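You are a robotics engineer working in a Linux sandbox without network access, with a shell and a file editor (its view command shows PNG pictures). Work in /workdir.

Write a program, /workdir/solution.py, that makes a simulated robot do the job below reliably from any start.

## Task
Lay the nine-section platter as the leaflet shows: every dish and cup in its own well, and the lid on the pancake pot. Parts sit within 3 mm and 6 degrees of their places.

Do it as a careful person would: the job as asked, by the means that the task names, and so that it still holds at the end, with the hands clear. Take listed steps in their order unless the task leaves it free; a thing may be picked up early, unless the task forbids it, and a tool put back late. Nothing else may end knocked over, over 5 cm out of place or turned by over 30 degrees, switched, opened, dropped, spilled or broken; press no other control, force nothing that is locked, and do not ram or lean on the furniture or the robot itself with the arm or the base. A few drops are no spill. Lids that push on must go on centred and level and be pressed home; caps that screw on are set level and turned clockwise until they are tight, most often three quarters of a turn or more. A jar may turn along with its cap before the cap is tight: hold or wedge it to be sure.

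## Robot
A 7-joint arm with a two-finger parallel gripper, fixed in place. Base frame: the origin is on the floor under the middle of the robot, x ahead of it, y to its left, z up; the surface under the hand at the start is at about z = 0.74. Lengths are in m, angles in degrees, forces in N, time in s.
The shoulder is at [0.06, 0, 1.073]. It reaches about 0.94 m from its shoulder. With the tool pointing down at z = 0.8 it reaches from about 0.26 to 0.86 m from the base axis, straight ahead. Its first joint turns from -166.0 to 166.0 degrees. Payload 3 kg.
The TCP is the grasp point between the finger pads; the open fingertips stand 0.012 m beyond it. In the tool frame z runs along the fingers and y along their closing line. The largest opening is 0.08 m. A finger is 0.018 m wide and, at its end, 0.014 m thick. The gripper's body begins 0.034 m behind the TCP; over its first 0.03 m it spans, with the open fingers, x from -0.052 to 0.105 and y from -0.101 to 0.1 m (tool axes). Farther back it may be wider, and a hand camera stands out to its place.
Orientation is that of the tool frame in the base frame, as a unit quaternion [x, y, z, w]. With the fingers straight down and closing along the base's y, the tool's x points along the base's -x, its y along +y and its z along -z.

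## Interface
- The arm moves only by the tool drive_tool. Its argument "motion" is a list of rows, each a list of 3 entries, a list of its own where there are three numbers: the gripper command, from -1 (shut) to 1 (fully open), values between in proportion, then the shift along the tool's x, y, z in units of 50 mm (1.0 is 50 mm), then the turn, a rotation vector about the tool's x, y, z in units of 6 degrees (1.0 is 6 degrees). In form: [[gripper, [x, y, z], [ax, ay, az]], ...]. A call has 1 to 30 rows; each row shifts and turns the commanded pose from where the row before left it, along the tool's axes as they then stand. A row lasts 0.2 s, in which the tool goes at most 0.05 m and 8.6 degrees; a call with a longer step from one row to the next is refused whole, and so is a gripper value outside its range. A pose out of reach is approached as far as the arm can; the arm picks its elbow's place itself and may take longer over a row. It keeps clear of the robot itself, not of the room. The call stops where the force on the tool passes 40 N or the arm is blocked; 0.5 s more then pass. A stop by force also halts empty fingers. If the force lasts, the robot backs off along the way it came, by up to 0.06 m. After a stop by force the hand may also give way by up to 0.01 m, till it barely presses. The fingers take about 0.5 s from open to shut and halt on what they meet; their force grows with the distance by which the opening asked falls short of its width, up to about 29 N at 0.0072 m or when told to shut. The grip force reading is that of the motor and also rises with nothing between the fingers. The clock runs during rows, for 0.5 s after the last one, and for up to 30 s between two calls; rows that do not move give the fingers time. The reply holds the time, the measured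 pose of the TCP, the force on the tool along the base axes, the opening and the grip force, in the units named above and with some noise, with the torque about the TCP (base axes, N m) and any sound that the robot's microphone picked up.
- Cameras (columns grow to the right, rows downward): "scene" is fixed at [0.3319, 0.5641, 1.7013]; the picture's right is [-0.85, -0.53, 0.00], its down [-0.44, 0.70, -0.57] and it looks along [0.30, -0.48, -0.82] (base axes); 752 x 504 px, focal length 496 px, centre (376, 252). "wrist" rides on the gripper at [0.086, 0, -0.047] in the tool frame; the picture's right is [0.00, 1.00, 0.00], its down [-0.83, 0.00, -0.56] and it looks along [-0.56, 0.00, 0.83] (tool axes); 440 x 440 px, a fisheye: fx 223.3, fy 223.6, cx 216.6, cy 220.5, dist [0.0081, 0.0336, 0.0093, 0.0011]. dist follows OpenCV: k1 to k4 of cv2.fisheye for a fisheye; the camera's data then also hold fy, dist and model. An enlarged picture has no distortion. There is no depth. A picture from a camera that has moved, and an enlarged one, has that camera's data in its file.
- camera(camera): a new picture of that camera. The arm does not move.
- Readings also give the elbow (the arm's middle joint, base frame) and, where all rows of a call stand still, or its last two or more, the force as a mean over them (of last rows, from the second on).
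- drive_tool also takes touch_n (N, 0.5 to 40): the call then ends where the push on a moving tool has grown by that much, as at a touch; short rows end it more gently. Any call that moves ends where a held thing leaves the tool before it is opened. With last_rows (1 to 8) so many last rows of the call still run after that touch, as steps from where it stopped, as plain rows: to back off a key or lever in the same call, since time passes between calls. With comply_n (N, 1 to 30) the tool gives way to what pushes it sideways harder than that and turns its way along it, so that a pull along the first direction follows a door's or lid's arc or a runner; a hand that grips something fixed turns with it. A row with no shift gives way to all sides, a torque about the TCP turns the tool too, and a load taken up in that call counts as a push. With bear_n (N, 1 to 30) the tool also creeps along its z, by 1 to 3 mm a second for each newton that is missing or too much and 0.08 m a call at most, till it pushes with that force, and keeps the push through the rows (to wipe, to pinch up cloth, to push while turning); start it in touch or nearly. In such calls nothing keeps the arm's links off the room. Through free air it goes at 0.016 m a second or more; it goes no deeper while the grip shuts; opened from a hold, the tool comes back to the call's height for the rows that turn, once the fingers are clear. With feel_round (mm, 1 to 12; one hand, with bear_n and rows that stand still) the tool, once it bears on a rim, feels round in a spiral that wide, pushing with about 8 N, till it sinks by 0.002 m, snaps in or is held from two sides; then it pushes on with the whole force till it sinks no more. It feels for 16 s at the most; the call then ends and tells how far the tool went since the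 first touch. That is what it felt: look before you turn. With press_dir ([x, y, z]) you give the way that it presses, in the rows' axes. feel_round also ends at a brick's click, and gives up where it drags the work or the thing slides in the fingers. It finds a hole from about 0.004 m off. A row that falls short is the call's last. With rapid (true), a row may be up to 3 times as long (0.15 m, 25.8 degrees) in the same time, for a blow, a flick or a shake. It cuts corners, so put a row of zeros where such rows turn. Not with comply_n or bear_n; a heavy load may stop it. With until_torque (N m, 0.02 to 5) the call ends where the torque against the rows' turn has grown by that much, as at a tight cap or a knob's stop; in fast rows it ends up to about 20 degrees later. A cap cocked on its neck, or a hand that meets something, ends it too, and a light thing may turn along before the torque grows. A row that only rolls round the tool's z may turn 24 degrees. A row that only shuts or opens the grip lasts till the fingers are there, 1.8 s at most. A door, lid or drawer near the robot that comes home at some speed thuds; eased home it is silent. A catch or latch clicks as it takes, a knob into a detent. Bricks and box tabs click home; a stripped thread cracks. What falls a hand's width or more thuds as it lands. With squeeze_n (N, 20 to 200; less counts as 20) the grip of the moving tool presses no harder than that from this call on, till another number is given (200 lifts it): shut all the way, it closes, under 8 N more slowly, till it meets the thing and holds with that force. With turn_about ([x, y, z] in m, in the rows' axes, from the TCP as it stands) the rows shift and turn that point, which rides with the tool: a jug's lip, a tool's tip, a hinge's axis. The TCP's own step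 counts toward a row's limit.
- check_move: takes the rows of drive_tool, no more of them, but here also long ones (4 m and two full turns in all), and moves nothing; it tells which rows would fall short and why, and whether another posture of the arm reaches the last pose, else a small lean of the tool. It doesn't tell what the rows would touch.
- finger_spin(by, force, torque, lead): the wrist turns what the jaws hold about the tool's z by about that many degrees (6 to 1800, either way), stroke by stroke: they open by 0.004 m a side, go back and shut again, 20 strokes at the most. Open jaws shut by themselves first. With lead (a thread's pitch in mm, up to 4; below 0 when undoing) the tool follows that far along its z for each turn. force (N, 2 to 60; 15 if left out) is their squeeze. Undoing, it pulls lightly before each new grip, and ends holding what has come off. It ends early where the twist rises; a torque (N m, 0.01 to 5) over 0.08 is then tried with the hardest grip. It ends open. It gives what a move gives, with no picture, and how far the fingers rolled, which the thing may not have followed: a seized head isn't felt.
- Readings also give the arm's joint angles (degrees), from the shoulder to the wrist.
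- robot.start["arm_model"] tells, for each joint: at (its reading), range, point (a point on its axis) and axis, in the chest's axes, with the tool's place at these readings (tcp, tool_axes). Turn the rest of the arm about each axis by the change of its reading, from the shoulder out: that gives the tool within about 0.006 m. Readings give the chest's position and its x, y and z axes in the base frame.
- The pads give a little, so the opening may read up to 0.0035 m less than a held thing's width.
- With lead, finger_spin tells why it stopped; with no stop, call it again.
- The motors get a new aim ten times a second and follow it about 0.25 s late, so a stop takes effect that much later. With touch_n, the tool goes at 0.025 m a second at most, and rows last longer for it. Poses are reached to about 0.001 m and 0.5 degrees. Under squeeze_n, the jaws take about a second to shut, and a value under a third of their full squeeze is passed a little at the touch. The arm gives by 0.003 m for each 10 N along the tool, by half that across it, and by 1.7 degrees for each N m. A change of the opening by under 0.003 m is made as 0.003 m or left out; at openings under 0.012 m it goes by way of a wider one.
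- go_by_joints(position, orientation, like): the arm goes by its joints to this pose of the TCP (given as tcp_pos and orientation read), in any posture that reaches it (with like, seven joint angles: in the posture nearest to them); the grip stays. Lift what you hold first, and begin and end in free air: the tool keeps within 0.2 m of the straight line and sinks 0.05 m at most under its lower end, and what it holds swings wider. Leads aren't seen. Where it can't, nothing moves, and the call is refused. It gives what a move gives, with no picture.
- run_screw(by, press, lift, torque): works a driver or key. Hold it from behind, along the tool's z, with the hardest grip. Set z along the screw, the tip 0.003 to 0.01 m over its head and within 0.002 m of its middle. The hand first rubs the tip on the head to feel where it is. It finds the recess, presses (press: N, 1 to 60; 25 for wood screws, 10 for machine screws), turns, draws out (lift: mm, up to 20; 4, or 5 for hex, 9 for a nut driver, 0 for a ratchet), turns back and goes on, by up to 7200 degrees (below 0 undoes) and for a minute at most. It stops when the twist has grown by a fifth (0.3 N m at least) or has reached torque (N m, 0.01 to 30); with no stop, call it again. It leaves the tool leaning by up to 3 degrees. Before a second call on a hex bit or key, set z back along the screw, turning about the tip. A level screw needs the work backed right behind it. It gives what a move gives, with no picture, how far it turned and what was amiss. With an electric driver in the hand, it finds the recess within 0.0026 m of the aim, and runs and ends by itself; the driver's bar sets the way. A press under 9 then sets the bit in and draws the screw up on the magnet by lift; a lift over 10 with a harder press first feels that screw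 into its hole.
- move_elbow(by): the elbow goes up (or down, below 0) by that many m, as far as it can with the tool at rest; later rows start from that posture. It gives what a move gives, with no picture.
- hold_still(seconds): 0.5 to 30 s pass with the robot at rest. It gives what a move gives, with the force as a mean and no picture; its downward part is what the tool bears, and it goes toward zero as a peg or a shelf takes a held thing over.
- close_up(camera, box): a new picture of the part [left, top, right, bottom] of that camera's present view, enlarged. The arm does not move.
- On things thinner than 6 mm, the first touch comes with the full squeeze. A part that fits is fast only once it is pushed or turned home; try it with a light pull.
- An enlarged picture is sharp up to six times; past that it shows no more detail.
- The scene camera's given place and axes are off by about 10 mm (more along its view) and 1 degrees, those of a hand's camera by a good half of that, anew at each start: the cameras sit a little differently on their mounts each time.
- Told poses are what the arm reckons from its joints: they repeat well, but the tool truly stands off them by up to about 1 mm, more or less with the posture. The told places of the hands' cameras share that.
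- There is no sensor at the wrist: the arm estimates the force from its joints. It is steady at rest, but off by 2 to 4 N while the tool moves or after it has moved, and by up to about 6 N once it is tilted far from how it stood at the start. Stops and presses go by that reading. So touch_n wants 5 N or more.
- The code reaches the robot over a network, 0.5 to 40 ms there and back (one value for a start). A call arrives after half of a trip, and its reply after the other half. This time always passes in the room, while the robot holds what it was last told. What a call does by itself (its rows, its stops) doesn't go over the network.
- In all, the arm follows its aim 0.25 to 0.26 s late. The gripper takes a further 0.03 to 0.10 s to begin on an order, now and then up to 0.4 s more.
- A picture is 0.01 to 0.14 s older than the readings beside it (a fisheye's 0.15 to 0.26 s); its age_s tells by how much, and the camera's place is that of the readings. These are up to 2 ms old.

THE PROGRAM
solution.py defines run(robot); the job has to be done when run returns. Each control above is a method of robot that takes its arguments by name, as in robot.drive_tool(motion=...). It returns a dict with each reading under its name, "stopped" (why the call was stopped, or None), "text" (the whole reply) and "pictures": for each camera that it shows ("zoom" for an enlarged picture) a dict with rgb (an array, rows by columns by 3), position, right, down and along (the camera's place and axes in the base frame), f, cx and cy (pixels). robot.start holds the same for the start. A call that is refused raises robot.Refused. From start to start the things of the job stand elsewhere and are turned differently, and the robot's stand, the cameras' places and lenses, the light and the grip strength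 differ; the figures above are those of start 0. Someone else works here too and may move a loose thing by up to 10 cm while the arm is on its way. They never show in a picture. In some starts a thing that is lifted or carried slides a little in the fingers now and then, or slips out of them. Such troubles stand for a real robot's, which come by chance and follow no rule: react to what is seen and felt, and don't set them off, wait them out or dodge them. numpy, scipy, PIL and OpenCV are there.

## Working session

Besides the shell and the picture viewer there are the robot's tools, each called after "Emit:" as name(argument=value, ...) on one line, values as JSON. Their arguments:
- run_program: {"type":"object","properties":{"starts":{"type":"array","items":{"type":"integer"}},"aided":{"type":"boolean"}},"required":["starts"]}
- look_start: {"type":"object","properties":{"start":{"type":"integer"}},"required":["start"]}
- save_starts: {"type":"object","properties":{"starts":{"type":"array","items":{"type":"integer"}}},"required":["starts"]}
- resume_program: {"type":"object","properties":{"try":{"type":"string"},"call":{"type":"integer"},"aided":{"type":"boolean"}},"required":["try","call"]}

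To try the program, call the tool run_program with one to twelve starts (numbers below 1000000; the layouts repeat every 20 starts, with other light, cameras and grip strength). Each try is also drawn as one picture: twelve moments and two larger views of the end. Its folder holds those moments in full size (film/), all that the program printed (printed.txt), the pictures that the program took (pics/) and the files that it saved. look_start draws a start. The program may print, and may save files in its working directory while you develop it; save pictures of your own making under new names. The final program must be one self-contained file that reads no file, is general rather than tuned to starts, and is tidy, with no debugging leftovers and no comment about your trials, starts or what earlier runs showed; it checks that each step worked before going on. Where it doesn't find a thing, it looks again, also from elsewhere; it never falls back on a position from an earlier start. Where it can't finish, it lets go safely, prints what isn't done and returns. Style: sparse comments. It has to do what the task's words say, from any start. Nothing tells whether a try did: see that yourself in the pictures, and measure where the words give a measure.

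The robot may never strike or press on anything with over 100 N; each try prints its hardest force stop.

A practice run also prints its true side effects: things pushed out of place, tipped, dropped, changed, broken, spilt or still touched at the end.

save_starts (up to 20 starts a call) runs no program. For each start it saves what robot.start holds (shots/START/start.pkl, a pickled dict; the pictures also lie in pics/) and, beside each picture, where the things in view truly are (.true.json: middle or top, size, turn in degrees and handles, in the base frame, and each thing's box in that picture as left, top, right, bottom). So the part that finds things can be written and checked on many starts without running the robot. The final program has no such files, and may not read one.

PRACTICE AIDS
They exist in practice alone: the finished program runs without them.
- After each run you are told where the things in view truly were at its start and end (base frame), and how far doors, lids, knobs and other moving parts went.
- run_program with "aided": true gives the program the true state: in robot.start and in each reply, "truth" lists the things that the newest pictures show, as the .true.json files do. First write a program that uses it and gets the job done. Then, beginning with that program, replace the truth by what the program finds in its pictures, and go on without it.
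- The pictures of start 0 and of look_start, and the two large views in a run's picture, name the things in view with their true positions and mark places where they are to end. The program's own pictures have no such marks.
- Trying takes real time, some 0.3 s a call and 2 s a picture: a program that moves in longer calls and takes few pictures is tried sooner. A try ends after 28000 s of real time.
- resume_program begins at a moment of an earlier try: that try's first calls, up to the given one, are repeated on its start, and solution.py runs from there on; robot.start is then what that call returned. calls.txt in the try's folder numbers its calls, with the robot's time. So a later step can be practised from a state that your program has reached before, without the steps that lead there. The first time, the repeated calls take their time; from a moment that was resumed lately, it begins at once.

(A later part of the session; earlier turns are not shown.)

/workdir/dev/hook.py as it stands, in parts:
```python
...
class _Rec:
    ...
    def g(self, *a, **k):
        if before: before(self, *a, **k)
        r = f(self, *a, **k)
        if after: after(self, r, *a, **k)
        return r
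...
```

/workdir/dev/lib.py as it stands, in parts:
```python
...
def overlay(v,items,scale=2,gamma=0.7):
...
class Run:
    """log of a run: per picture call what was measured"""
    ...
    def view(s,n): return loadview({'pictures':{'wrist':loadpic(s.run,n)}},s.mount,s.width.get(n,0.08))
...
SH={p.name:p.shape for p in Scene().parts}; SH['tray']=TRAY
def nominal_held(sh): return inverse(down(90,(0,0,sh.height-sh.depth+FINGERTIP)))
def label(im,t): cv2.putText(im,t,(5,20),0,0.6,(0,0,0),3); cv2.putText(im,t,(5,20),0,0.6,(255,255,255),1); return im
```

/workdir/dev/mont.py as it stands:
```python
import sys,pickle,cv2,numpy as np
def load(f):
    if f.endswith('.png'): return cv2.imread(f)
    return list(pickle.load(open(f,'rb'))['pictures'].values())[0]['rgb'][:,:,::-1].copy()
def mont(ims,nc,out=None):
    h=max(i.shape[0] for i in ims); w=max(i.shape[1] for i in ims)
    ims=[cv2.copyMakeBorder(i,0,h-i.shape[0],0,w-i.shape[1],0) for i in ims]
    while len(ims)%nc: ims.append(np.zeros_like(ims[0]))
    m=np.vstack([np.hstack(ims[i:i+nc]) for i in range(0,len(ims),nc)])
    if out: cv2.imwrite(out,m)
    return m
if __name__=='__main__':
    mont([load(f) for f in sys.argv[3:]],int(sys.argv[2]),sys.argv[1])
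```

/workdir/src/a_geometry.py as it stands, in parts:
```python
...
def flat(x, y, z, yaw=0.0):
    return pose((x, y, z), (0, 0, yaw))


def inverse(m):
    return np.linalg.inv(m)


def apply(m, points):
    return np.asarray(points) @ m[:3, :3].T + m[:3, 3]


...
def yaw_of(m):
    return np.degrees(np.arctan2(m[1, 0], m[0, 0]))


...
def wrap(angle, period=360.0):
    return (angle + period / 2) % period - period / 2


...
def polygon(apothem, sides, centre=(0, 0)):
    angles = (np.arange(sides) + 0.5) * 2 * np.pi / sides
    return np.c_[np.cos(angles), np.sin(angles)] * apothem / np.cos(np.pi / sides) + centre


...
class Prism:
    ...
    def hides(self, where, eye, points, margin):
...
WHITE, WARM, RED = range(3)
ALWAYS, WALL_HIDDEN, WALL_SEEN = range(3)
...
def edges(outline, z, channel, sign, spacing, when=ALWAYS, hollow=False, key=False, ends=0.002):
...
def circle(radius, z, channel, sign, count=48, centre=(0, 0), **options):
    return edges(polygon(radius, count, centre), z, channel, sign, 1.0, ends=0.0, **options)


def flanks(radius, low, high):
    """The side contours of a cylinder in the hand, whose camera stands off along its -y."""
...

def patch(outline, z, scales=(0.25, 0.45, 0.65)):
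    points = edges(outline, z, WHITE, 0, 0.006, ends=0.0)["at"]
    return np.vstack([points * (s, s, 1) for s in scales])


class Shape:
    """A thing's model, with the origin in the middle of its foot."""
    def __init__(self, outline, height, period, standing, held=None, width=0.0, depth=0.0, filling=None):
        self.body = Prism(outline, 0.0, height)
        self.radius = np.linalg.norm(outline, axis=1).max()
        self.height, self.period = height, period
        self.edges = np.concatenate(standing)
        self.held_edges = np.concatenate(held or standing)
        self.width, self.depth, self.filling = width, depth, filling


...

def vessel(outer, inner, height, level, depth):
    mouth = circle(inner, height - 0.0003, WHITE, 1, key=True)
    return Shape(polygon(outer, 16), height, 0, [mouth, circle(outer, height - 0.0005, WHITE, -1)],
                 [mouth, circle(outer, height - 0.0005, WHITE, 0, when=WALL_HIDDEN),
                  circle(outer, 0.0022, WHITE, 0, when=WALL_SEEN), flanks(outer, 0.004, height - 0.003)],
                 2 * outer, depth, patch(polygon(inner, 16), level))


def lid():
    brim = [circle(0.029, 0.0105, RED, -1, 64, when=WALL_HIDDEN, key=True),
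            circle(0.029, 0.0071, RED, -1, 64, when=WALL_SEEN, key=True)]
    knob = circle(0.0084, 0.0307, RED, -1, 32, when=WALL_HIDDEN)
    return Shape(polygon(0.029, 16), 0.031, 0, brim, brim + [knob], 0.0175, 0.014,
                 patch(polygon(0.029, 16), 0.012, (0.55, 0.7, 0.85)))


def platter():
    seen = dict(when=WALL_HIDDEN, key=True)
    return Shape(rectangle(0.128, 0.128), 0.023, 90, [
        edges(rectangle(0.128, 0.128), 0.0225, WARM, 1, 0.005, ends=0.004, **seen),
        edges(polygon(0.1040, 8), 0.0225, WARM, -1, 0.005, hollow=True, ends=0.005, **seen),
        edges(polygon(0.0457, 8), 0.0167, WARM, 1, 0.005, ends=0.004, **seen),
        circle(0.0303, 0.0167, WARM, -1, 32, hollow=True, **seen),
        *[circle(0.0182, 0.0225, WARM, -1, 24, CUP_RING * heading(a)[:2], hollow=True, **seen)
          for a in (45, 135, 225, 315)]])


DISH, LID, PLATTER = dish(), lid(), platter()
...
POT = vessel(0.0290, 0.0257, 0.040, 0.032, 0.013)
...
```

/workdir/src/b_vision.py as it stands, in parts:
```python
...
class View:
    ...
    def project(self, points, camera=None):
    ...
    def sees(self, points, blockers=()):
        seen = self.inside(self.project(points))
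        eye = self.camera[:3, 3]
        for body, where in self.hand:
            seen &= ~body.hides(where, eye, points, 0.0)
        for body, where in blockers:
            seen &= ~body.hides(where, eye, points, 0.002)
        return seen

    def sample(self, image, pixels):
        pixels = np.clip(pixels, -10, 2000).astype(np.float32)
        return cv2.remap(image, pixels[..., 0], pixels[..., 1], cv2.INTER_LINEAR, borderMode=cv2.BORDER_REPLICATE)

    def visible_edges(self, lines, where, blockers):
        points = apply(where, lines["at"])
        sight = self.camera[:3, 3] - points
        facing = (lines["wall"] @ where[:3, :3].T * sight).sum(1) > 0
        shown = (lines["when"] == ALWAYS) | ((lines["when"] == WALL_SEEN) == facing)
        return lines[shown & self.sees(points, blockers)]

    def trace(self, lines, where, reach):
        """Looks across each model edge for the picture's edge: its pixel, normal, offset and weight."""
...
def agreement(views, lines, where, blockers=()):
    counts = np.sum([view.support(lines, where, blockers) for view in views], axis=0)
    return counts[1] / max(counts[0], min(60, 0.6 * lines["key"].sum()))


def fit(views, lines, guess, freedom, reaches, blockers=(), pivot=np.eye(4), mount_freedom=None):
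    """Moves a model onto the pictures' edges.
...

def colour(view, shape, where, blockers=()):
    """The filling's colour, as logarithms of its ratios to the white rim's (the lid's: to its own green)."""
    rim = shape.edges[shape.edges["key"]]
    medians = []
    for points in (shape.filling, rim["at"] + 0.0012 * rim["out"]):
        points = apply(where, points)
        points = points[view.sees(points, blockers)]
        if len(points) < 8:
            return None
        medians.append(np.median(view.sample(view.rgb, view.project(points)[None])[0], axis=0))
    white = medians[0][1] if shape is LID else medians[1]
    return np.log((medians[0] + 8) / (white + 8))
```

```bash
cd /workdir; python3 - <<'E'
p='src/a_geometry.py'; s=open(p).read()
s=s.replace('''        self.held_edges = np.concatenate(held or standing)
''','''        self.held_edges = np.concatenate(held or standing)
        self.held_edges["key"] = True
''')
s=s.replace('''def patch(''','''def placed(lines, where):
    lines = lines.copy()
    lines["at"] = apply(where, lines["at"])
    for direction in ("along", "out", "wall"):
        lines[direction] = lines[direction] @ where[:3, :3].T
    return lines


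def patch(''')
open(p,'w').write(s)
p='src/b_vision.py'; s=open(p).read()
s=s.replace('''            seen &= ~body.hides(where, eye, points, 0.002)''','''            below = points[:, 2] < apply(where, body.corners)[:, 2].max() - 0.0015
            seen &= ~(below & body.hides(where, eye, points, 0.002))''')
s=s.replace('min(60, 0.6 * lines["key"].sum())','min(40, 0.6 * lines["key"].sum())')
old=s[s.index('def colour('):]
new='''def colour(view, shape, where, blockers=()):
    """The filling's colour as a share of the white rim's; the lid has none and goes by its own green."""
    rim = shape.edges[shape.edges["key"]]
    medians = []
    for points in (shape.filling, rim["at"] + 0.0012 * rim["out"]):
        points = apply(where, points)
        points = points[view.sees(points, blockers)]
        if len(points) < 8:
            return None
        medians.append(np.median(view.sample(view.rgb, view.project(points)[None])[0], axis=0))
    return medians[0] / (1 + (medians[0][1] if shape is LID else medians[1]))


def unlikeness(first, second):
    """How far two colours differ, with little weight on brightness."""
    change = np.log(np.add(first, 0.3) / np.add(second, 0.3))
    return np.linalg.norm(change - 0.65 * change.mean())
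'''
s=s.replace(old,new)
open(p,'w').write(s)
E
cat > dev/t9.py <<'E'
from lib import *
import time
for run in sys.argv[1:]:
    R=Run(run); cnt={}
    for n,ev in R.ev.items():
        for e in ev:
            if e[0]!='hold': continue
            cnt[e[1]]=cnt.get(e[1],0)+1
            if cnt[e[1]]>(6 if SH[e[1]] is not DISH else 3): continue
            v=R.view(n); sh=SH[e[1]]; g=nominal_held(sh)
            if sh is DISH:
                if e[2] is None: continue
                if abs(wrap(yaw_of(v.tool@g)-yaw_of(e[2])))>90: g=flat(0,0,0,180)@g
            out=[]
            for reaches in ((3,2,2),(4,3,2,2)):
                w=fit([v],sh.held_edges,v.tool@g,(0.003,0.0005,0.003,0.4,4,0.5),reaches,pivot=inverse(g)); h=inverse(v.tool)@w
                out.append('%s lean %s a%.2f'%(h[:3,3]*1000,np.degrees(h[:2,2]),agreement([v],sh.held_edges,w)))
            print(run[-1],n,e[1][:8],e[3],*out,sep=' | ')
E
python3 dev/t9.py runs/008_start0 runs/008_start3
```

```text
0 | 32 | cucumber | True | [ 0.81  0.19 27.33] lean [-0.01  0.17] a0.85 | [ 0.81  0.19 27.32] lean [-0.01  0.17] a0.85
0 | 34 | cucumber | True | [ 0.64  0.22 27.33] lean [0.14 0.18] a0.89 | [ 0.64  0.22 27.33] lean [0.14 0.18] a0.89
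0 | 37 | cucumber | True | [ 0.83  0.2  27.35] lean [-0.04  0.18] a0.90 | [ 0.82  0.2  27.35] lean [-0.04  0.18] a0.90
0 | 49 | carrot d | True | [ 0.83  0.23 27.45] lean [-0.09  0.04] a0.86 | [ 0.84  0.23 27.45] lean [-0.09  0.04] a0.86
0 | 51 | carrot d | True | [ 0.94  0.27 27.3 ] lean [-0.01  0.  ] a0.87 | [ 0.94  0.27 27.3 ] lean [-0.01  0.  ] a0.87
0 | 54 | carrot d | True | [ 1.05  0.23 27.38] lean [-0.19  0.02] a0.91 | [ 1.05  0.23 27.38] lean [-0.2   0.02] a0.91
0 | 66 | egg yolk | True | [ 0.38  0.27 27.04] lean [0.12 0.03] a0.88 | [ 0.38  0.27 27.04] lean [0.12 0.03] a0.88
0 | 68 | egg yolk | True | [ 0.51  0.28 26.97] lean [0.01 0.04] a0.86 | [ 0.52  0.28 26.97] lean [0.   0.04] a0.86
0 | 71 | egg yolk | True | [ 0.5   0.28 27.  ] lean [-0.03  0.02] a0.86 | [ 0.5   0.28 27.  ] lean [-0.03  0.02] a0.86
0 | 91 | beef dis | True | [ 0.63  0.38 27.29] lean [ 0.37 -0.12] a0.89 | [ 0.63  0.38 27.29] lean [ 0.36 -0.12] a0.89
0 | 93 | beef dis | True | [ 0.65  0.42 27.48] lean [ 0.18 -0.07] a0.88 | [ 0.65  0.42 27.48] lean [ 0.18 -0.07] a0.88
0 | 96 | beef dis | True | [ 0.37  0.49 27.62] lean [ 0.24 -0.08] a0.78 | [ 0.37  0.49 27.62] lean [ 0.24 -0.08] a0.78
0 | 108 | shrimp d | True | [ 0.51  0.31 27.31] lean [-0.23  0.03] a0.85 | [ 0.5   0.31 27.31] lean [-0.23  0.03] a0.85
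0 | 110 | shrimp d | True | [ 0.11  0.34 27.37] lean [0.12 0.04] a0.93 | [ 0.12  0.34 27.36] lean [0.12 0.04] a0.93
0 | 113 | shrimp d | True | [ 0.17  0.32 27.35] lean [0.08 0.03] a0.93 | [ 0.17  0.32 27.35] lean [0.08 0.03] a0.93
0 | 125 | cabbage  | True | [ 0.76  0.38 26.5 ] lean [-0.44  0.08] a0.89 | [ 0.76  0.38 26.5 ] lean [-0.44  0.08] a0.89
0 | 127 | cabbage  | True | [ 0.79  0.28 26.5 ] lean [-0.44  0.02] a0.92 | [ 0.8   0.28 26.49] lean [-0.43  0.03] a0.91
0 | 130 | cabbage  | True | [ 1.33  0.28 26.38] lean [-0.79  0.02] a0.83 | [ 1.    0.31 26.46] lean [-0.6  -0.01] a0.81
0 | 142 | pepper d | True | [ 0.22  0.17 27.55] lean [0.09 0.22] a0.86 | [ 0.22  0.17 27.55] lean [0.09 0.22] a0.86
0 | 144 | pepper d | True | [ 0.03  0.16 27.55] lean [0.2  0.26] a0.88 | [ 0.03  0.17 27.55] lean [0.2  0.26] a0.88
0 | 147 | pepper d | True | [ 0.14  0.14 27.54] lean [0.11 0.26] a0.90 | [ 0.14  0.14 27.54] lean [0.11 0.26] a0.90
0 | 303 | mushroom | True | [ 1.39  0.16 27.46] lean [-0.53  0.21] a0.87 | [ 1.39  0.16 27.46] lean [-0.53  0.21] a0.87
0 | 305 | mushroom | True | [ 1.31  0.25 27.44] lean [-0.44  0.26] a0.87 | [ 1.31  0.25 27.43] lean [-0.44  0.26] a0.87
0 | 308 | mushroom | True | [ 0.99  0.17 27.55] lean [-0.33  0.31] a0.88 | [ 0.99  0.17 27.55] lean [-0.33  0.31] a0.88
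0 | 352 | bean pas | False | [ 0.03  0.37 27.32] lean [-0.37 -0.14] a0.84 | [ 0.19  0.39 26.74] lean [ 0.51 -0.1 ] a0.74
0 | 363 | bean pas | True | [-0.5   0.25 27.22] lean [-0.04  0.06] a0.83 | [-0.32  0.27 26.66] lean [0.8  0.08] a0.73
0 | 365 | bean pas | True | [-0.5   0.24 27.48] lean [-0.48  0.02] a0.80 | [-0.49  0.23 27.46] lean [-0.46  0.03] a0.80
0 | 368 | bean pas | True | [-0.53  0.14 27.49] lean [-0.44  0.15] a0.82 | [-0.53  0.14 27.49] lean [-0.44  0.15] a0.82
0 | 380 | pesto cu | True | [-0.51  0.2  28.6 ] lean [ 0.17 -0.01] a0.88 | [-0.5   0.2  28.53] lean [ 0.29 -0.  ] a0.90
0 | 382 | pesto cu | True | [ 0.07  0.27 28.56] lean [-0.4  -0.01] a0.81 | [ 0.06  0.27 28.59] lean [-0.44 -0.02] a0.81
0 | 385 | pesto cu | True | [-0.09  0.33 28.61] lean [-0.28 -0.1 ] a0.81 | [-0.1   0.33 28.61] lean [-0.28 -0.09] a0.82
0 | 399 | chilli p | True | [-0.96  0.23 27.8 ] lean [0.68 0.16] a0.76 | [-0.96  0.23 27.81] lean [0.67 0.17] a0.76
0 | 401 | chilli p | True | [-0.55  0.35 27.65] lean [ 0.54 -0.06] a0.72 | [-0.55  0.35 27.65] lean [ 0.54 -0.06] a0.72
0 | 404 | chilli p | True | [-0.56  0.26 27.62] lean [0.58 0.04] a0.73 | [-0.54  0.26 27.59] lean [0.61 0.05] a0.72
0 | 415 | chilli p | True | [-0.07  0.13 27.89] lean [0.78 0.1 ] a0.75 | [-0.08  0.13 27.9 ] lean [0.79 0.09] a0.75
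0 | 417 | chilli p | True | [-0.09  0.12 27.93] lean [0.76 0.1 ] a0.72 | [-0.09  0.11 27.92] lean [0.77 0.11] a0.71
0 | 420 | chilli p | True | [ 0.08  0.17 27.84] lean [0.72 0.08] a0.74 | [ 0.07  0.17 27.84] lean [0.72 0.08] a0.74
0 | 516 | mustard  | True | [-0.83  0.23 27.68] lean [0.34 0.  ] a0.84 | [-0.9   0.26 27.26] lean [ 1.19 -0.01] a0.77
0 | 518 | mustard  | True | [-0.7   0.19 27.77] lean [-0.01  0.02] a0.80 | [-0.7   0.19 27.77] lean [-0.01  0.02] a0.80
0 | 521 | mustard  | True | [-0.39  0.2  27.68] lean [-0.14  0.06] a0.82 | [-0.22  0.19 26.99] lean [0.93 0.09] a0.77
0 | 532 | mustard  | True | [-0.92  0.17 28.16] lean [0.06 0.05] a0.89 | [-0.91  0.15 27.71] lean [0.89 0.11] a0.80
0 | 534 | mustard  | True | [-0.39  0.2  27.54] lean [0.6 0.1] a0.78 | [-0.32  0.17 27.47] lean [0.64 0.14] a0.75
0 | 537 | mustard  | True | [-0.47  0.14 28.13] lean [-0.39  0.16] a0.82 | [-0.28  0.13 27.42] lean [0.69 0.19] a0.76
0 | 578 | pancake  | True | [-1.06  0.21 39.28] lean [0.68 0.08] a0.71 | [-1.06  0.21 39.28] lean [0.68 0.08] a0.71
0 | 580 | pancake  | True | [-0.83  0.25 39.16] lean [ 0.99 -0.06] a0.79 | [-0.83  0.25 39.16] lean [ 0.99 -0.06] a0.79
0 | 583 | pancake  | True | [-0.91  0.15 39.18] lean [1.08 0.05] a0.78 | [-0.91  0.15 39.17] lean [1.1  0.05] a0.78
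0 | 594 | pancake  | True | [-1.35  0.07 39.3 ] lean [1.14 0.18] a0.68 | [-1.35  0.06 39.3 ] lean [1.15 0.17] a0.68
0 | 596 | pancake  | True | [-0.91  0.23 39.05] lean [1.39 0.05] a0.86 | [-0.91  0.23 39.05] lean [1.39 0.05] a0.86
0 | 599 | pancake  | True | [-0.91  0.19 39.13] lean [1.28 0.02] a0.81 | [-0.91  0.19 39.13] lean [1.28 0.02] a0.81
0 | 611 | lid | False | [ 0.16  0.11 28.51] lean [ 2.49 -0.07] a0.77 | [-0.37  0.12 28.5 ] lean [ 3.72 -0.05] a0.82
0 | 622 | lid | False | [-0.34  0.14 27.99] lean [ 2.96 -0.05] a0.83 | [-0.59  0.16 27.99] lean [ 3.52 -0.07] a0.86
0 | 633 | lid | False | [ 0.09  0.13 27.83] lean [ 1.88 -0.05] a0.80 | [-0.66  0.13 27.85] lean [ 3.52 -0.04] a0.84
0 | 644 | lid | False | [-0.4   0.23 28.04] lean [ 2.16 -0.11] a0.78 | [-0.95  0.15 28.08] lean [ 3.28 -0.03] a0.80
0 | 655 | lid | False | [ 0.06  0.2  28.02] lean [ 1.58 -0.1 ] a0.76 | [-0.17  0.19 28.03] lean [ 2.07 -0.09] a0.76
0 | 666 | lid | False | [-0.24 -0.03 28.22] lean [2.24 0.08] a0.77 | [-0.83 -0.01 28.25] lean [3.5  0.07] a0.81
3 | 32 | cucumber | True | [ 0.61  0.33 27.62] lean [0.1 0. ] a0.94 | [ 0.61  0.33 27.62] lean [0.1 0. ] a0.94
3 | 34 | cucumber | True | [ 0.31  0.17 27.79] lean [0.15 0.01] a0.94 | [ 0.31  0.17 27.79] lean [0.15 0.01] a0.94
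3 | 37 | cucumber | True | [ 0.45  0.12 27.78] lean [0.03 0.11] a0.93 | [ 0.45  0.12 27.78] lean [0.03 0.11] a0.93
3 | 50 | carrot d | True | [-0.11  0.3  27.97] lean [ 0.46 -0.03] a0.89 | [-0.11  0.3  27.97] lean [ 0.46 -0.03] a0.89
3 | 52 | carrot d | True | [ 0.14  0.34 27.99] lean [0.23 0.  ] a0.88 | [ 0.14  0.34 27.99] lean [0.23 0.  ] a0.88
3 | 55 | carrot d | True | [ 0.68  0.33 27.99] lean [-0.21  0.05] a0.96 | [ 0.68  0.33 27.99] lean [-0.21  0.05] a0.96
3 | 207 | egg yolk | True | [ 0.33  0.24 27.45] lean [ 0.02 -0.04] a0.94 | [ 0.33  0.24 27.44] lean [ 0.02 -0.03] a0.94
3 | 209 | egg yolk | True | [ 0.24  0.34 27.44] lean [ 0.14 -0.05] a0.91 | [ 0.24  0.34 27.44] lean [ 0.14 -0.05] a0.91
3 | 212 | egg yolk | True | [ 0.27  0.28 27.5 ] lean [ 0.03 -0.01] a0.93 | [ 0.27  0.28 27.5 ] lean [ 0.03 -0.01] a0.93
3 | 224 | beef dis | True | [ 0.78  0.32 27.54] lean [-0.05 -0.04] a0.90 | [ 0.78  0.32 27.54] lean [-0.05 -0.04] a0.90
3 | 226 | beef dis | True | [ 0.49  0.29 27.59] lean [ 0.19 -0.05] a0.89 | [ 0.49  0.29 27.59] lean [ 0.19 -0.05] a0.89
3 | 229 | beef dis | True | [ 0.44  0.27 27.62] lean [ 0.16 -0.05] a0.79 | [-3.36 -0.86 29.14] lean [ 1.74 -0.  ] a0.81
3 | 245 | shrimp d | True | [-0.15  0.34 27.28] lean [0.44 0.03] a0.88 | [-0.15  0.34 27.28] lean [0.44 0.03] a0.89
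3 | 247 | shrimp d | True | [-0.51  0.25 27.34] lean [ 0.7  -0.07] a0.92 | [-0.52  0.25 27.34] lean [ 0.7  -0.07] a0.92
3 | 250 | shrimp d | True | [-0.44  0.27 27.39] lean [ 0.56 -0.05] a0.92 | [-0.44  0.27 27.39] lean [ 0.56 -0.05] a0.92
3 | 262 | cabbage  | True | [ 0.82  0.33 28.43] lean [0.03 0.03] a0.95 | [ 0.82  0.33 28.43] lean [0.01 0.05] a0.96
3 | 264 | cabbage  | True | [ 0.81  0.2  28.32] lean [0.22 0.  ] a0.94 | [ 0.81  0.2  28.32] lean [0.22 0.  ] a0.94
3 | 267 | cabbage  | True | [-0.75  0.32 28.46] lean [-0.76 -0.1 ] a0.88 | [-0.12  0.34 28.48] lean [ 0.8 -0.1] a0.74
3 | 279 | pepper d | True | [ 0.6   0.16 27.93] lean [-0.18  0.15] a0.94 | [ 0.6   0.16 27.92] lean [-0.18  0.15] a0.94
3 | 281 | pepper d | True | [ 0.49  0.19 27.91] lean [-0.11  0.14] a0.93 | [ 0.49  0.19 27.91] lean [-0.11  0.14] a0.93
3 | 284 | pepper d | True | [ 0.52  0.16 27.95] lean [-0.2   0.22] a0.92 | [ 0.52  0.16 27.95] lean [-0.2   0.22] a0.93
3 | 300 | mushroom | True | [ 0.1   0.17 27.26] lean [0.3  0.05] a0.95 | [ 0.1   0.17 27.26] lean [0.3  0.05] a0.95
3 | 302 | mushroom | True | [ 0.    0.32 27.23] lean [ 0.39 -0.04] a0.89 | [ 0.    0.32 27.23] lean [ 0.39 -0.04] a0.89
3 | 305 | mushroom | True | [-0.23  0.26 27.3 ] lean [0.46 0.02] a0.93 | [-0.23  0.26 27.3 ] lean [0.46 0.02] a0.93
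3 | 451 | bean pas | False | [-0.95  0.28 27.96] lean [1.2  0.01] a0.70 | [-0.95  0.27 27.96] lean [1.21 0.01] a0.70
3 | 462 | bean pas | True | [-1.    0.2  27.83] lean [0.69 0.08] a0.72 | [-0.97  0.2  27.79] lean [0.72 0.08] a0.71
3 | 464 | bean pas | True | [-1.28  0.17 28.51] lean [-0.37  0.13] a0.83 | [-1.28  0.17 28.51] lean [-0.37  0.13] a0.83
3 | 467 | bean pas | True | [-1.23  0.11 28.48] lean [-0.36  0.22] a0.87 | [-1.08  0.12 27.96] lean [0.53 0.22] a0.79
3 | 479 | pesto cu | True | [-0.59  0.28 27.72] lean [ 0.97 -0.05] a0.78 | [-0.59  0.28 27.71] lean [ 0.99 -0.05] a0.77
3 | 481 | pesto cu | True | [-0.27  0.26 28.23] lean [-0.41 -0.04] a0.84 | [-0.27  0.26 28.23] lean [-0.41 -0.04] a0.84
3 | 485 | pesto cu | True | [-0.36  0.37 28.29] lean [-0.41 -0.16] a0.83 | [-0.36  0.37 28.29] lean [-0.41 -0.16] a0.83
3 | 489 | pesto cu | True | [-0.38  0.36 28.32] lean [-0.4  -0.14] a0.82 | [-0.37  0.36 28.32] lean [-0.4  -0.14] a0.82
3 | 493 | pesto cu | True | [-0.43  0.36 28.36] lean [-0.39 -0.17] a0.84 | [-0.43  0.36 28.37] lean [-0.41 -0.17] a0.84
3 | 506 | pesto cu | True | [-0.5   0.31 28.18] lean [ 0.66 -0.13] a0.84 | [-0.51  0.31 28.18] lean [ 0.66 -0.13] a0.84
3 | 834 | mustard  | True | [-0.08  0.24 28.  ] lean [0.49 0.01] a0.85 | [-0.08  0.24 28.  ] lean [0.5  0.01] a0.85
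3 | 836 | mustard  | True | [ 0.23  0.26 27.68] lean [ 0.79 -0.05] a0.75 | [ 0.23  0.26 27.68] lean [ 0.78 -0.05] a0.75
3 | 839 | mustard  | True | [ 0.48  0.23 27.55] lean [ 0.71 -0.02] a0.76 | [ 0.48  0.23 27.55] lean [ 0.71 -0.02] a0.76
3 | 843 | mustard  | True | [ 0.47  0.26 27.63] lean [ 0.59 -0.01] a0.76 | [ 0.47  0.26 27.63] lean [ 0.59 -0.01] a0.76
3 | 847 | mustard  | True | [ 0.52  0.23 27.61] lean [0.59 0.02] a0.77 | [ 0.52  0.23 27.61] lean [0.59 0.02] a0.77
3 | 861 | pancake  | True | [-0.43  0.12 40.2 ] lean [0.96 0.16] a0.79 | [-0.4   0.13 40.24] lean [0.85 0.16] a0.78
3 | 863 | pancake  | True | [ 0.34  0.15 40.01] lean [0.37 0.14] a0.79 | [ 0.34  0.15 40.01] lean [0.37 0.14] a0.79
3 | 866 | pancake  | True | [ 0.29  0.14 39.94] lean [0.48 0.12] a0.78 | [ 0.27  0.15 39.94] lean [0.53 0.1 ] a0.78
3 | 878 | lid | False | [-0.17  0.29 29.44] lean [ 1.07 -0.02] a0.87 | [-0.17  0.29 29.44] lean [ 1.07 -0.02] a0.87
3 | 889 | lid | False | [-0.07  0.35 28.96] lean [ 1.23 -0.04] a0.86 | [-0.08  0.35 28.97] lean [ 1.24 -0.04] a0.86
3 | 900 | lid | True | [-0.08  0.26 29.87] lean [ 1.02 -0.01] a0.90 | [-0.07  0.26 29.87] lean [ 1.02 -0.01] a0.90
3 | 902 | lid | False | [-0.96 -0.05 30.02] lean [2.88 0.04] a0.75 | [-0.97 -0.05 30.02] lean [2.88 0.04] a0.75
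3 | 913 | lid | True | [-0.73  0.31 29.25] lean [ 1.91 -0.08] a0.81 | [-0.73  0.31 29.26] lean [ 1.9  -0.07] a0.83
3 | 915 | lid | False | [-0.88  0.16 29.69] lean [1.44 0.  ] a0.80 | [-0.8   0.12 29.65] lean [1.37 0.01] a0.80
```

```bash
cd /workdir; cat > dev/t10.py <<'E'
from lib import *
R0,R3=Run('runs/008_start0'),Run('runs/008_start3')
ims=[]
for R,n in [(R0,611),(R3,878),(R3,902),(R0,363),(R0,420),(R3,481),(R0,578),(R0,583),(R3,863)]:
    v=R.view(n); sh=SH[R.load[n]]; g=nominal_held(sh)
    w=fit([v],sh.held_edges,v.tool@g,(0.003,0.0005,0.003,0.4,0.05,0.5),(3,2,2),pivot=inverse(g)); h=inverse(v.tool)@w
    print(n,h[:3,3]*1000,agreement([v],sh.held_edges,w))
    k=4 if sh is not POT else 3.2
    im=overlay(v,[(sh.held_edges,w)],k,0.6); c=v.project(apply(w,[0,0,sh.height*0.6]))*k
    ims.append(label(im[int(c[1])-270:int(c[1])+270,int(c[0])-300:int(c[0])+300].copy(),str(n)))
mont(ims,3,'pics/t10.png')
E
python3 dev/t10.py
```

```text
611 [ 1.39  0.06 28.37] 0.7836042969996955
878 [ 0.35  0.28 29.39] 0.848616810457144
902 [ 0.54 -0.04 29.87] 0.7244449760753174
363 [-0.52  0.25 27.23] 0.8330227984424586
420 [-0.08  0.11 28.36] 0.797226190567102
481 [-0.41  0.26 28.22] 0.823654517182267
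578 [-0.63  0.29 39.23] 0.6600359231588083
583 [-0.47  0.15 39.07] 0.7063146010419711
863 [ 0.52  0.15 39.96] 0.760439198060681
```

View /workdir/pics/t10.png

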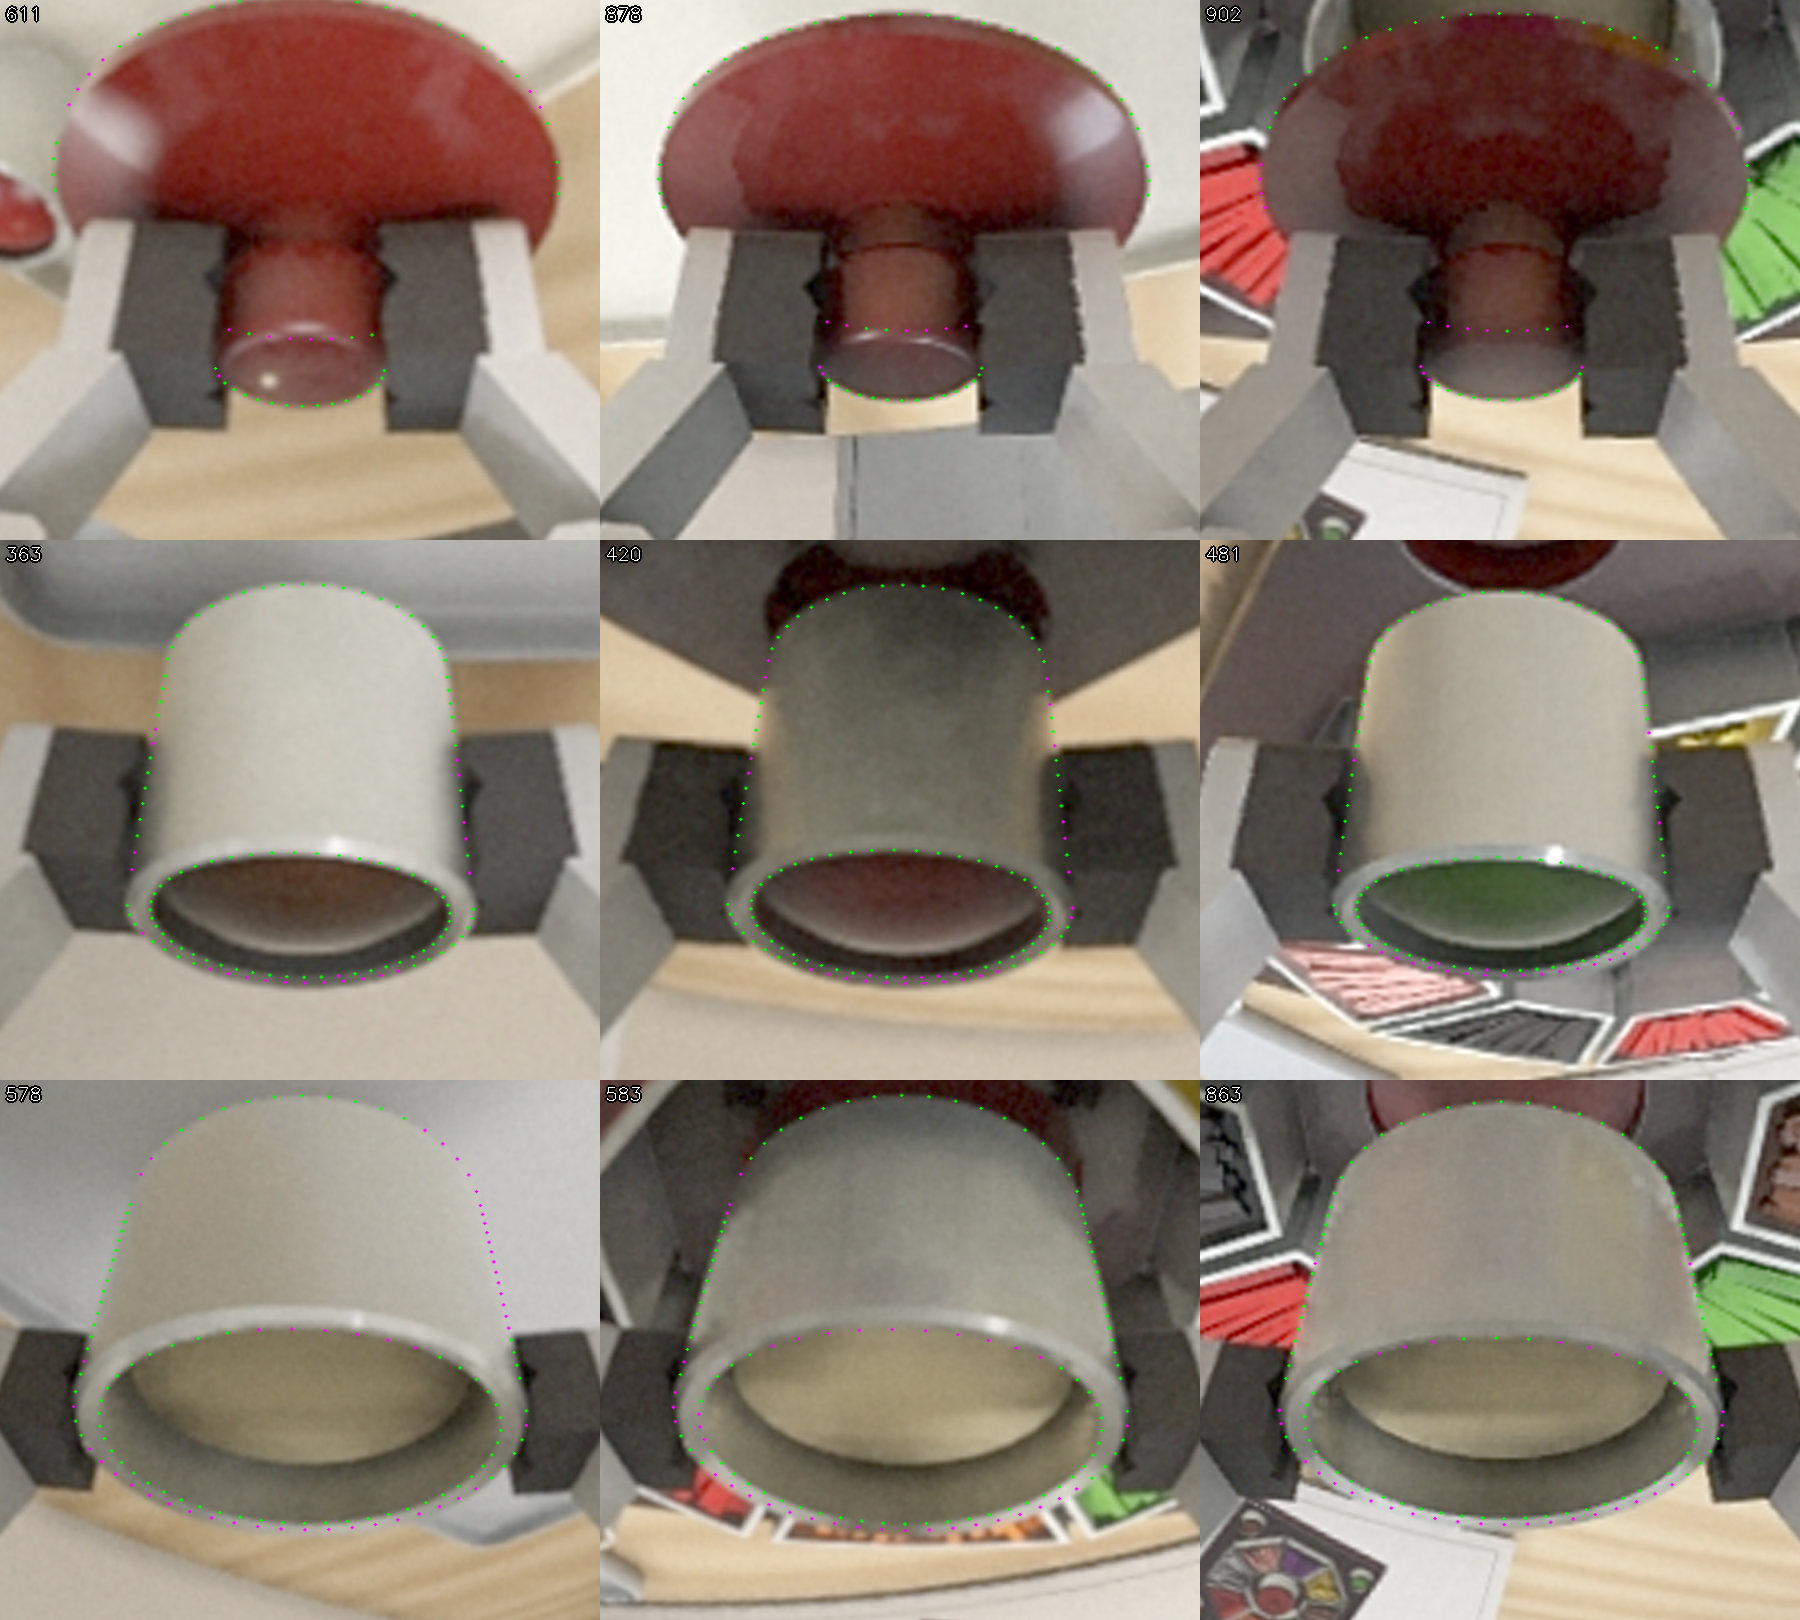

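```bash
cd /workdir; python3 - <<'E'
p='src/a_geometry.py'; s=open(p).read()
old=s[s.index('def vessel('):s.index('def platter(')]
new='''def vessel(outer, inner, height, level, depth):
    mouth = circle(inner, height - 0.0003, WHITE, 1, key=True)
    return Shape(polygon(outer, 16), height, 0, [mouth, circle(outer, height - 0.0005, WHITE, -1)],
                 [mouth, circle(outer - 0.0003, height + 0.0001, WHITE, 0, when=WALL_HIDDEN),
                  circle(outer, 0.0022, WHITE, 0, when=WALL_SEEN), flanks(outer, 0.004, height - 0.003)],
                 2 * outer, depth, patch(polygon(inner, 16), level))


def lid():
    upper = circle(0.029, 0.0105, RED, -1, 64, when=WALL_HIDDEN, key=True)
    lower = circle(0.029, 0.0071, RED, -1, 64, when=WALL_SEEN, key=True)
    brim = circle(0.0288, 0.0105, RED, -1, 64)
    return Shape(polygon(0.029, 16), 0.031, 0, [upper, lower],
                 [brim[brim["at"][:, 1] < 0], circle(0.029, 0.0071, WHITE, 0, 64, when=WALL_SEEN),
                  circle(0.0084, 0.0307, RED, -1, 32, when=WALL_HIDDEN)],
                 0.0175, 0.014, patch(polygon(0.029, 16), 0.012, (0.55, 0.7, 0.85)))


'''
s=s.replace(old,new); open(p,'w').write(s)
E
cat > dev/t11.py <<'E'
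from lib import *
S={}
for run in sys.argv[1:]:
    R=Run(run)
    for n,ev in R.ev.items():
        for e in ev:
            if e[0]=='hold' and SH[e[1]] is not DISH and len(S.setdefault((SH[e[1]].radius,SH[e[1]].height,run),[]))<40: S[SH[e[1]].radius,SH[e[1]].height,run].append((R.view(n),SH[e[1]]))
for k,L in S.items():
    sh=L[0][1]; g=nominal_held(sh); res={}; H=[]
    for v,_ in L:
        w=fit([v],sh.held_edges,v.tool@g,(0.003,0.0005,0.003,0.4,0.05,0.5),(3,2,2),pivot=inverse(g))
        w2=fit([v],sh.held_edges,v.tool@g,(0.003,0.0005,0.003,0.4,4,0.5),(3,2,2),pivot=inverse(g)); h=inverse(v.tool)@w; h2=inverse(v.tool)@w2
        H.append([*((h[:3,3]-g[:3,3])*1000),agreement([v],sh.held_edges,w),(h2[0,3]-g[0,3])*1000,np.degrees(h2[0,2]),agreement([v],sh.held_edges,w2)])
        E=v.visible_edges(sh.held_edges,w,()); _,_,off,wt=v.trace(E,w,2.5)
        for l,o,q in zip(E,off,wt):
            if q>0.3: res.setdefault(('flank' if l['along'][2] else round(l['at'][2]*1000,1),round(np.hypot(*l['at'][:2])*1000,1),'near' if l['out'][1]<-0.6 else 'far' if l['out'][1]>0.6 else 'side'),[]).append(o)
    print(k,len(L),'\n  mean',np.mean(H,0),'\n  std ',np.std(H,0))
    print('  ',' '.join('%s/%s/%s:%.2f(%d)'%(*kk,np.median(o),len(o)) for kk,o in res.items()))
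E
python3 dev/t11.py runs/008_start0 runs/008_start3 | sed 's/np.float64//g'
```

```text
((0.017333049689541413), 0.034, 'runs/008_start0') 40 
  mean [-0.59  0.18  0.13  0.89 -0.53 -0.14  0.89] 
  std  [0.38 0.07 0.36 0.03 0.44 0.18 0.03]
   33.7/14.7/side:-0.10(720) 33.7/14.7/far:-0.23(580) 33.7/14.7/near:-0.17(600) 34.1/16.7/side:0.07(473) 34.1/16.7/far:0.35(594) 2.2/17.0/side:-0.09(235) 2.2/17.0/near:0.07(575) flank/17.0/side:-0.19(1063)
((0.02956814358804124), 0.04, 'runs/008_start0') 6 
  mean [-0.52  0.19  0.    0.77 -0.99  1.09  0.83] 
  std  [0.16 0.04 0.1  0.07 0.2  0.19 0.06]
   39.7/25.7/side:-0.16(100) 39.7/25.7/far:-0.02(90) 39.7/25.7/near:1.75(71) 40.1/28.7/side:-0.10(81) 40.1/28.7/far:0.69(71) 2.2/29.0/near:-0.10(80) flank/29.0/side:0.09(191) 2.2/29.0/side:-0.05(15)
((0.02956814358804124), 0.031, 'runs/008_start0') 21 
  mean [ 1.1   0.21 -0.98  0.68  0.33  1.68  0.73] 
  std  [0.55 0.11 0.6  0.03 0.35 0.68 0.03]
   10.5/28.8/side:0.09(245) 10.5/28.8/near:1.42(215) 7.1/29.0/side:-0.98(105) 7.1/29.0/near:-0.07(389) 30.7/8.4/side:-0.39(152) 30.7/8.4/far:0.21(189)
((0.017333049689541413), 0.034, 'runs/008_start3') 40 
  mean [-0.49  0.22  0.57  0.89 -0.46 -0.08  0.89] 
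  std  [0.43 0.1  0.28 0.03 0.43 0.16 0.03]
   33.7/14.7/side:-0.04(720) 33.7/14.7/far:-0.13(600) 33.7/14.7/near:-0.12(600) 34.1/16.7/side:-0.14(480) 34.1/16.7/far:0.39(598) 2.2/17.0/side:0.05(240) 2.2/17.0/near:0.02(598) flank/17.0/side:-0.06(1074)
((0.02956814358804124), 0.04, 'runs/008_start3') 3 
  mean [0.36 0.16 0.96 0.81 0.02 0.67 0.86] 
  std  [0.24 0.01 0.1  0.02 0.33 0.17 0.02]
   39.7/25.7/side:-0.04(51) 39.7/25.7/far:-0.06(44) 39.7/25.7/near:1.21(44) 40.1/28.7/side:-0.09(42) 40.1/28.7/far:0.66(41) 2.2/29.0/side:0.07(12) 2.2/29.0/near:-0.14(45) flank/29.0/side:0.06(100)
((0.02956814358804124), 0.031, 'runs/008_start3') 25 
  mean [ 0.84  0.27 -0.    0.73  0.23  1.03  0.76] 
  std  [0.58 0.12 0.44 0.09 0.62 1.35 0.1 ]
   10.5/28.8/side:0.25(298) 10.5/28.8/near:0.97(285) 7.1/29.0/side:-0.65(150) 7.1/29.0/near:-0.21(471) 30.7/8.4/side:-0.09(184) 30.7/8.4/far:0.10(220)
```

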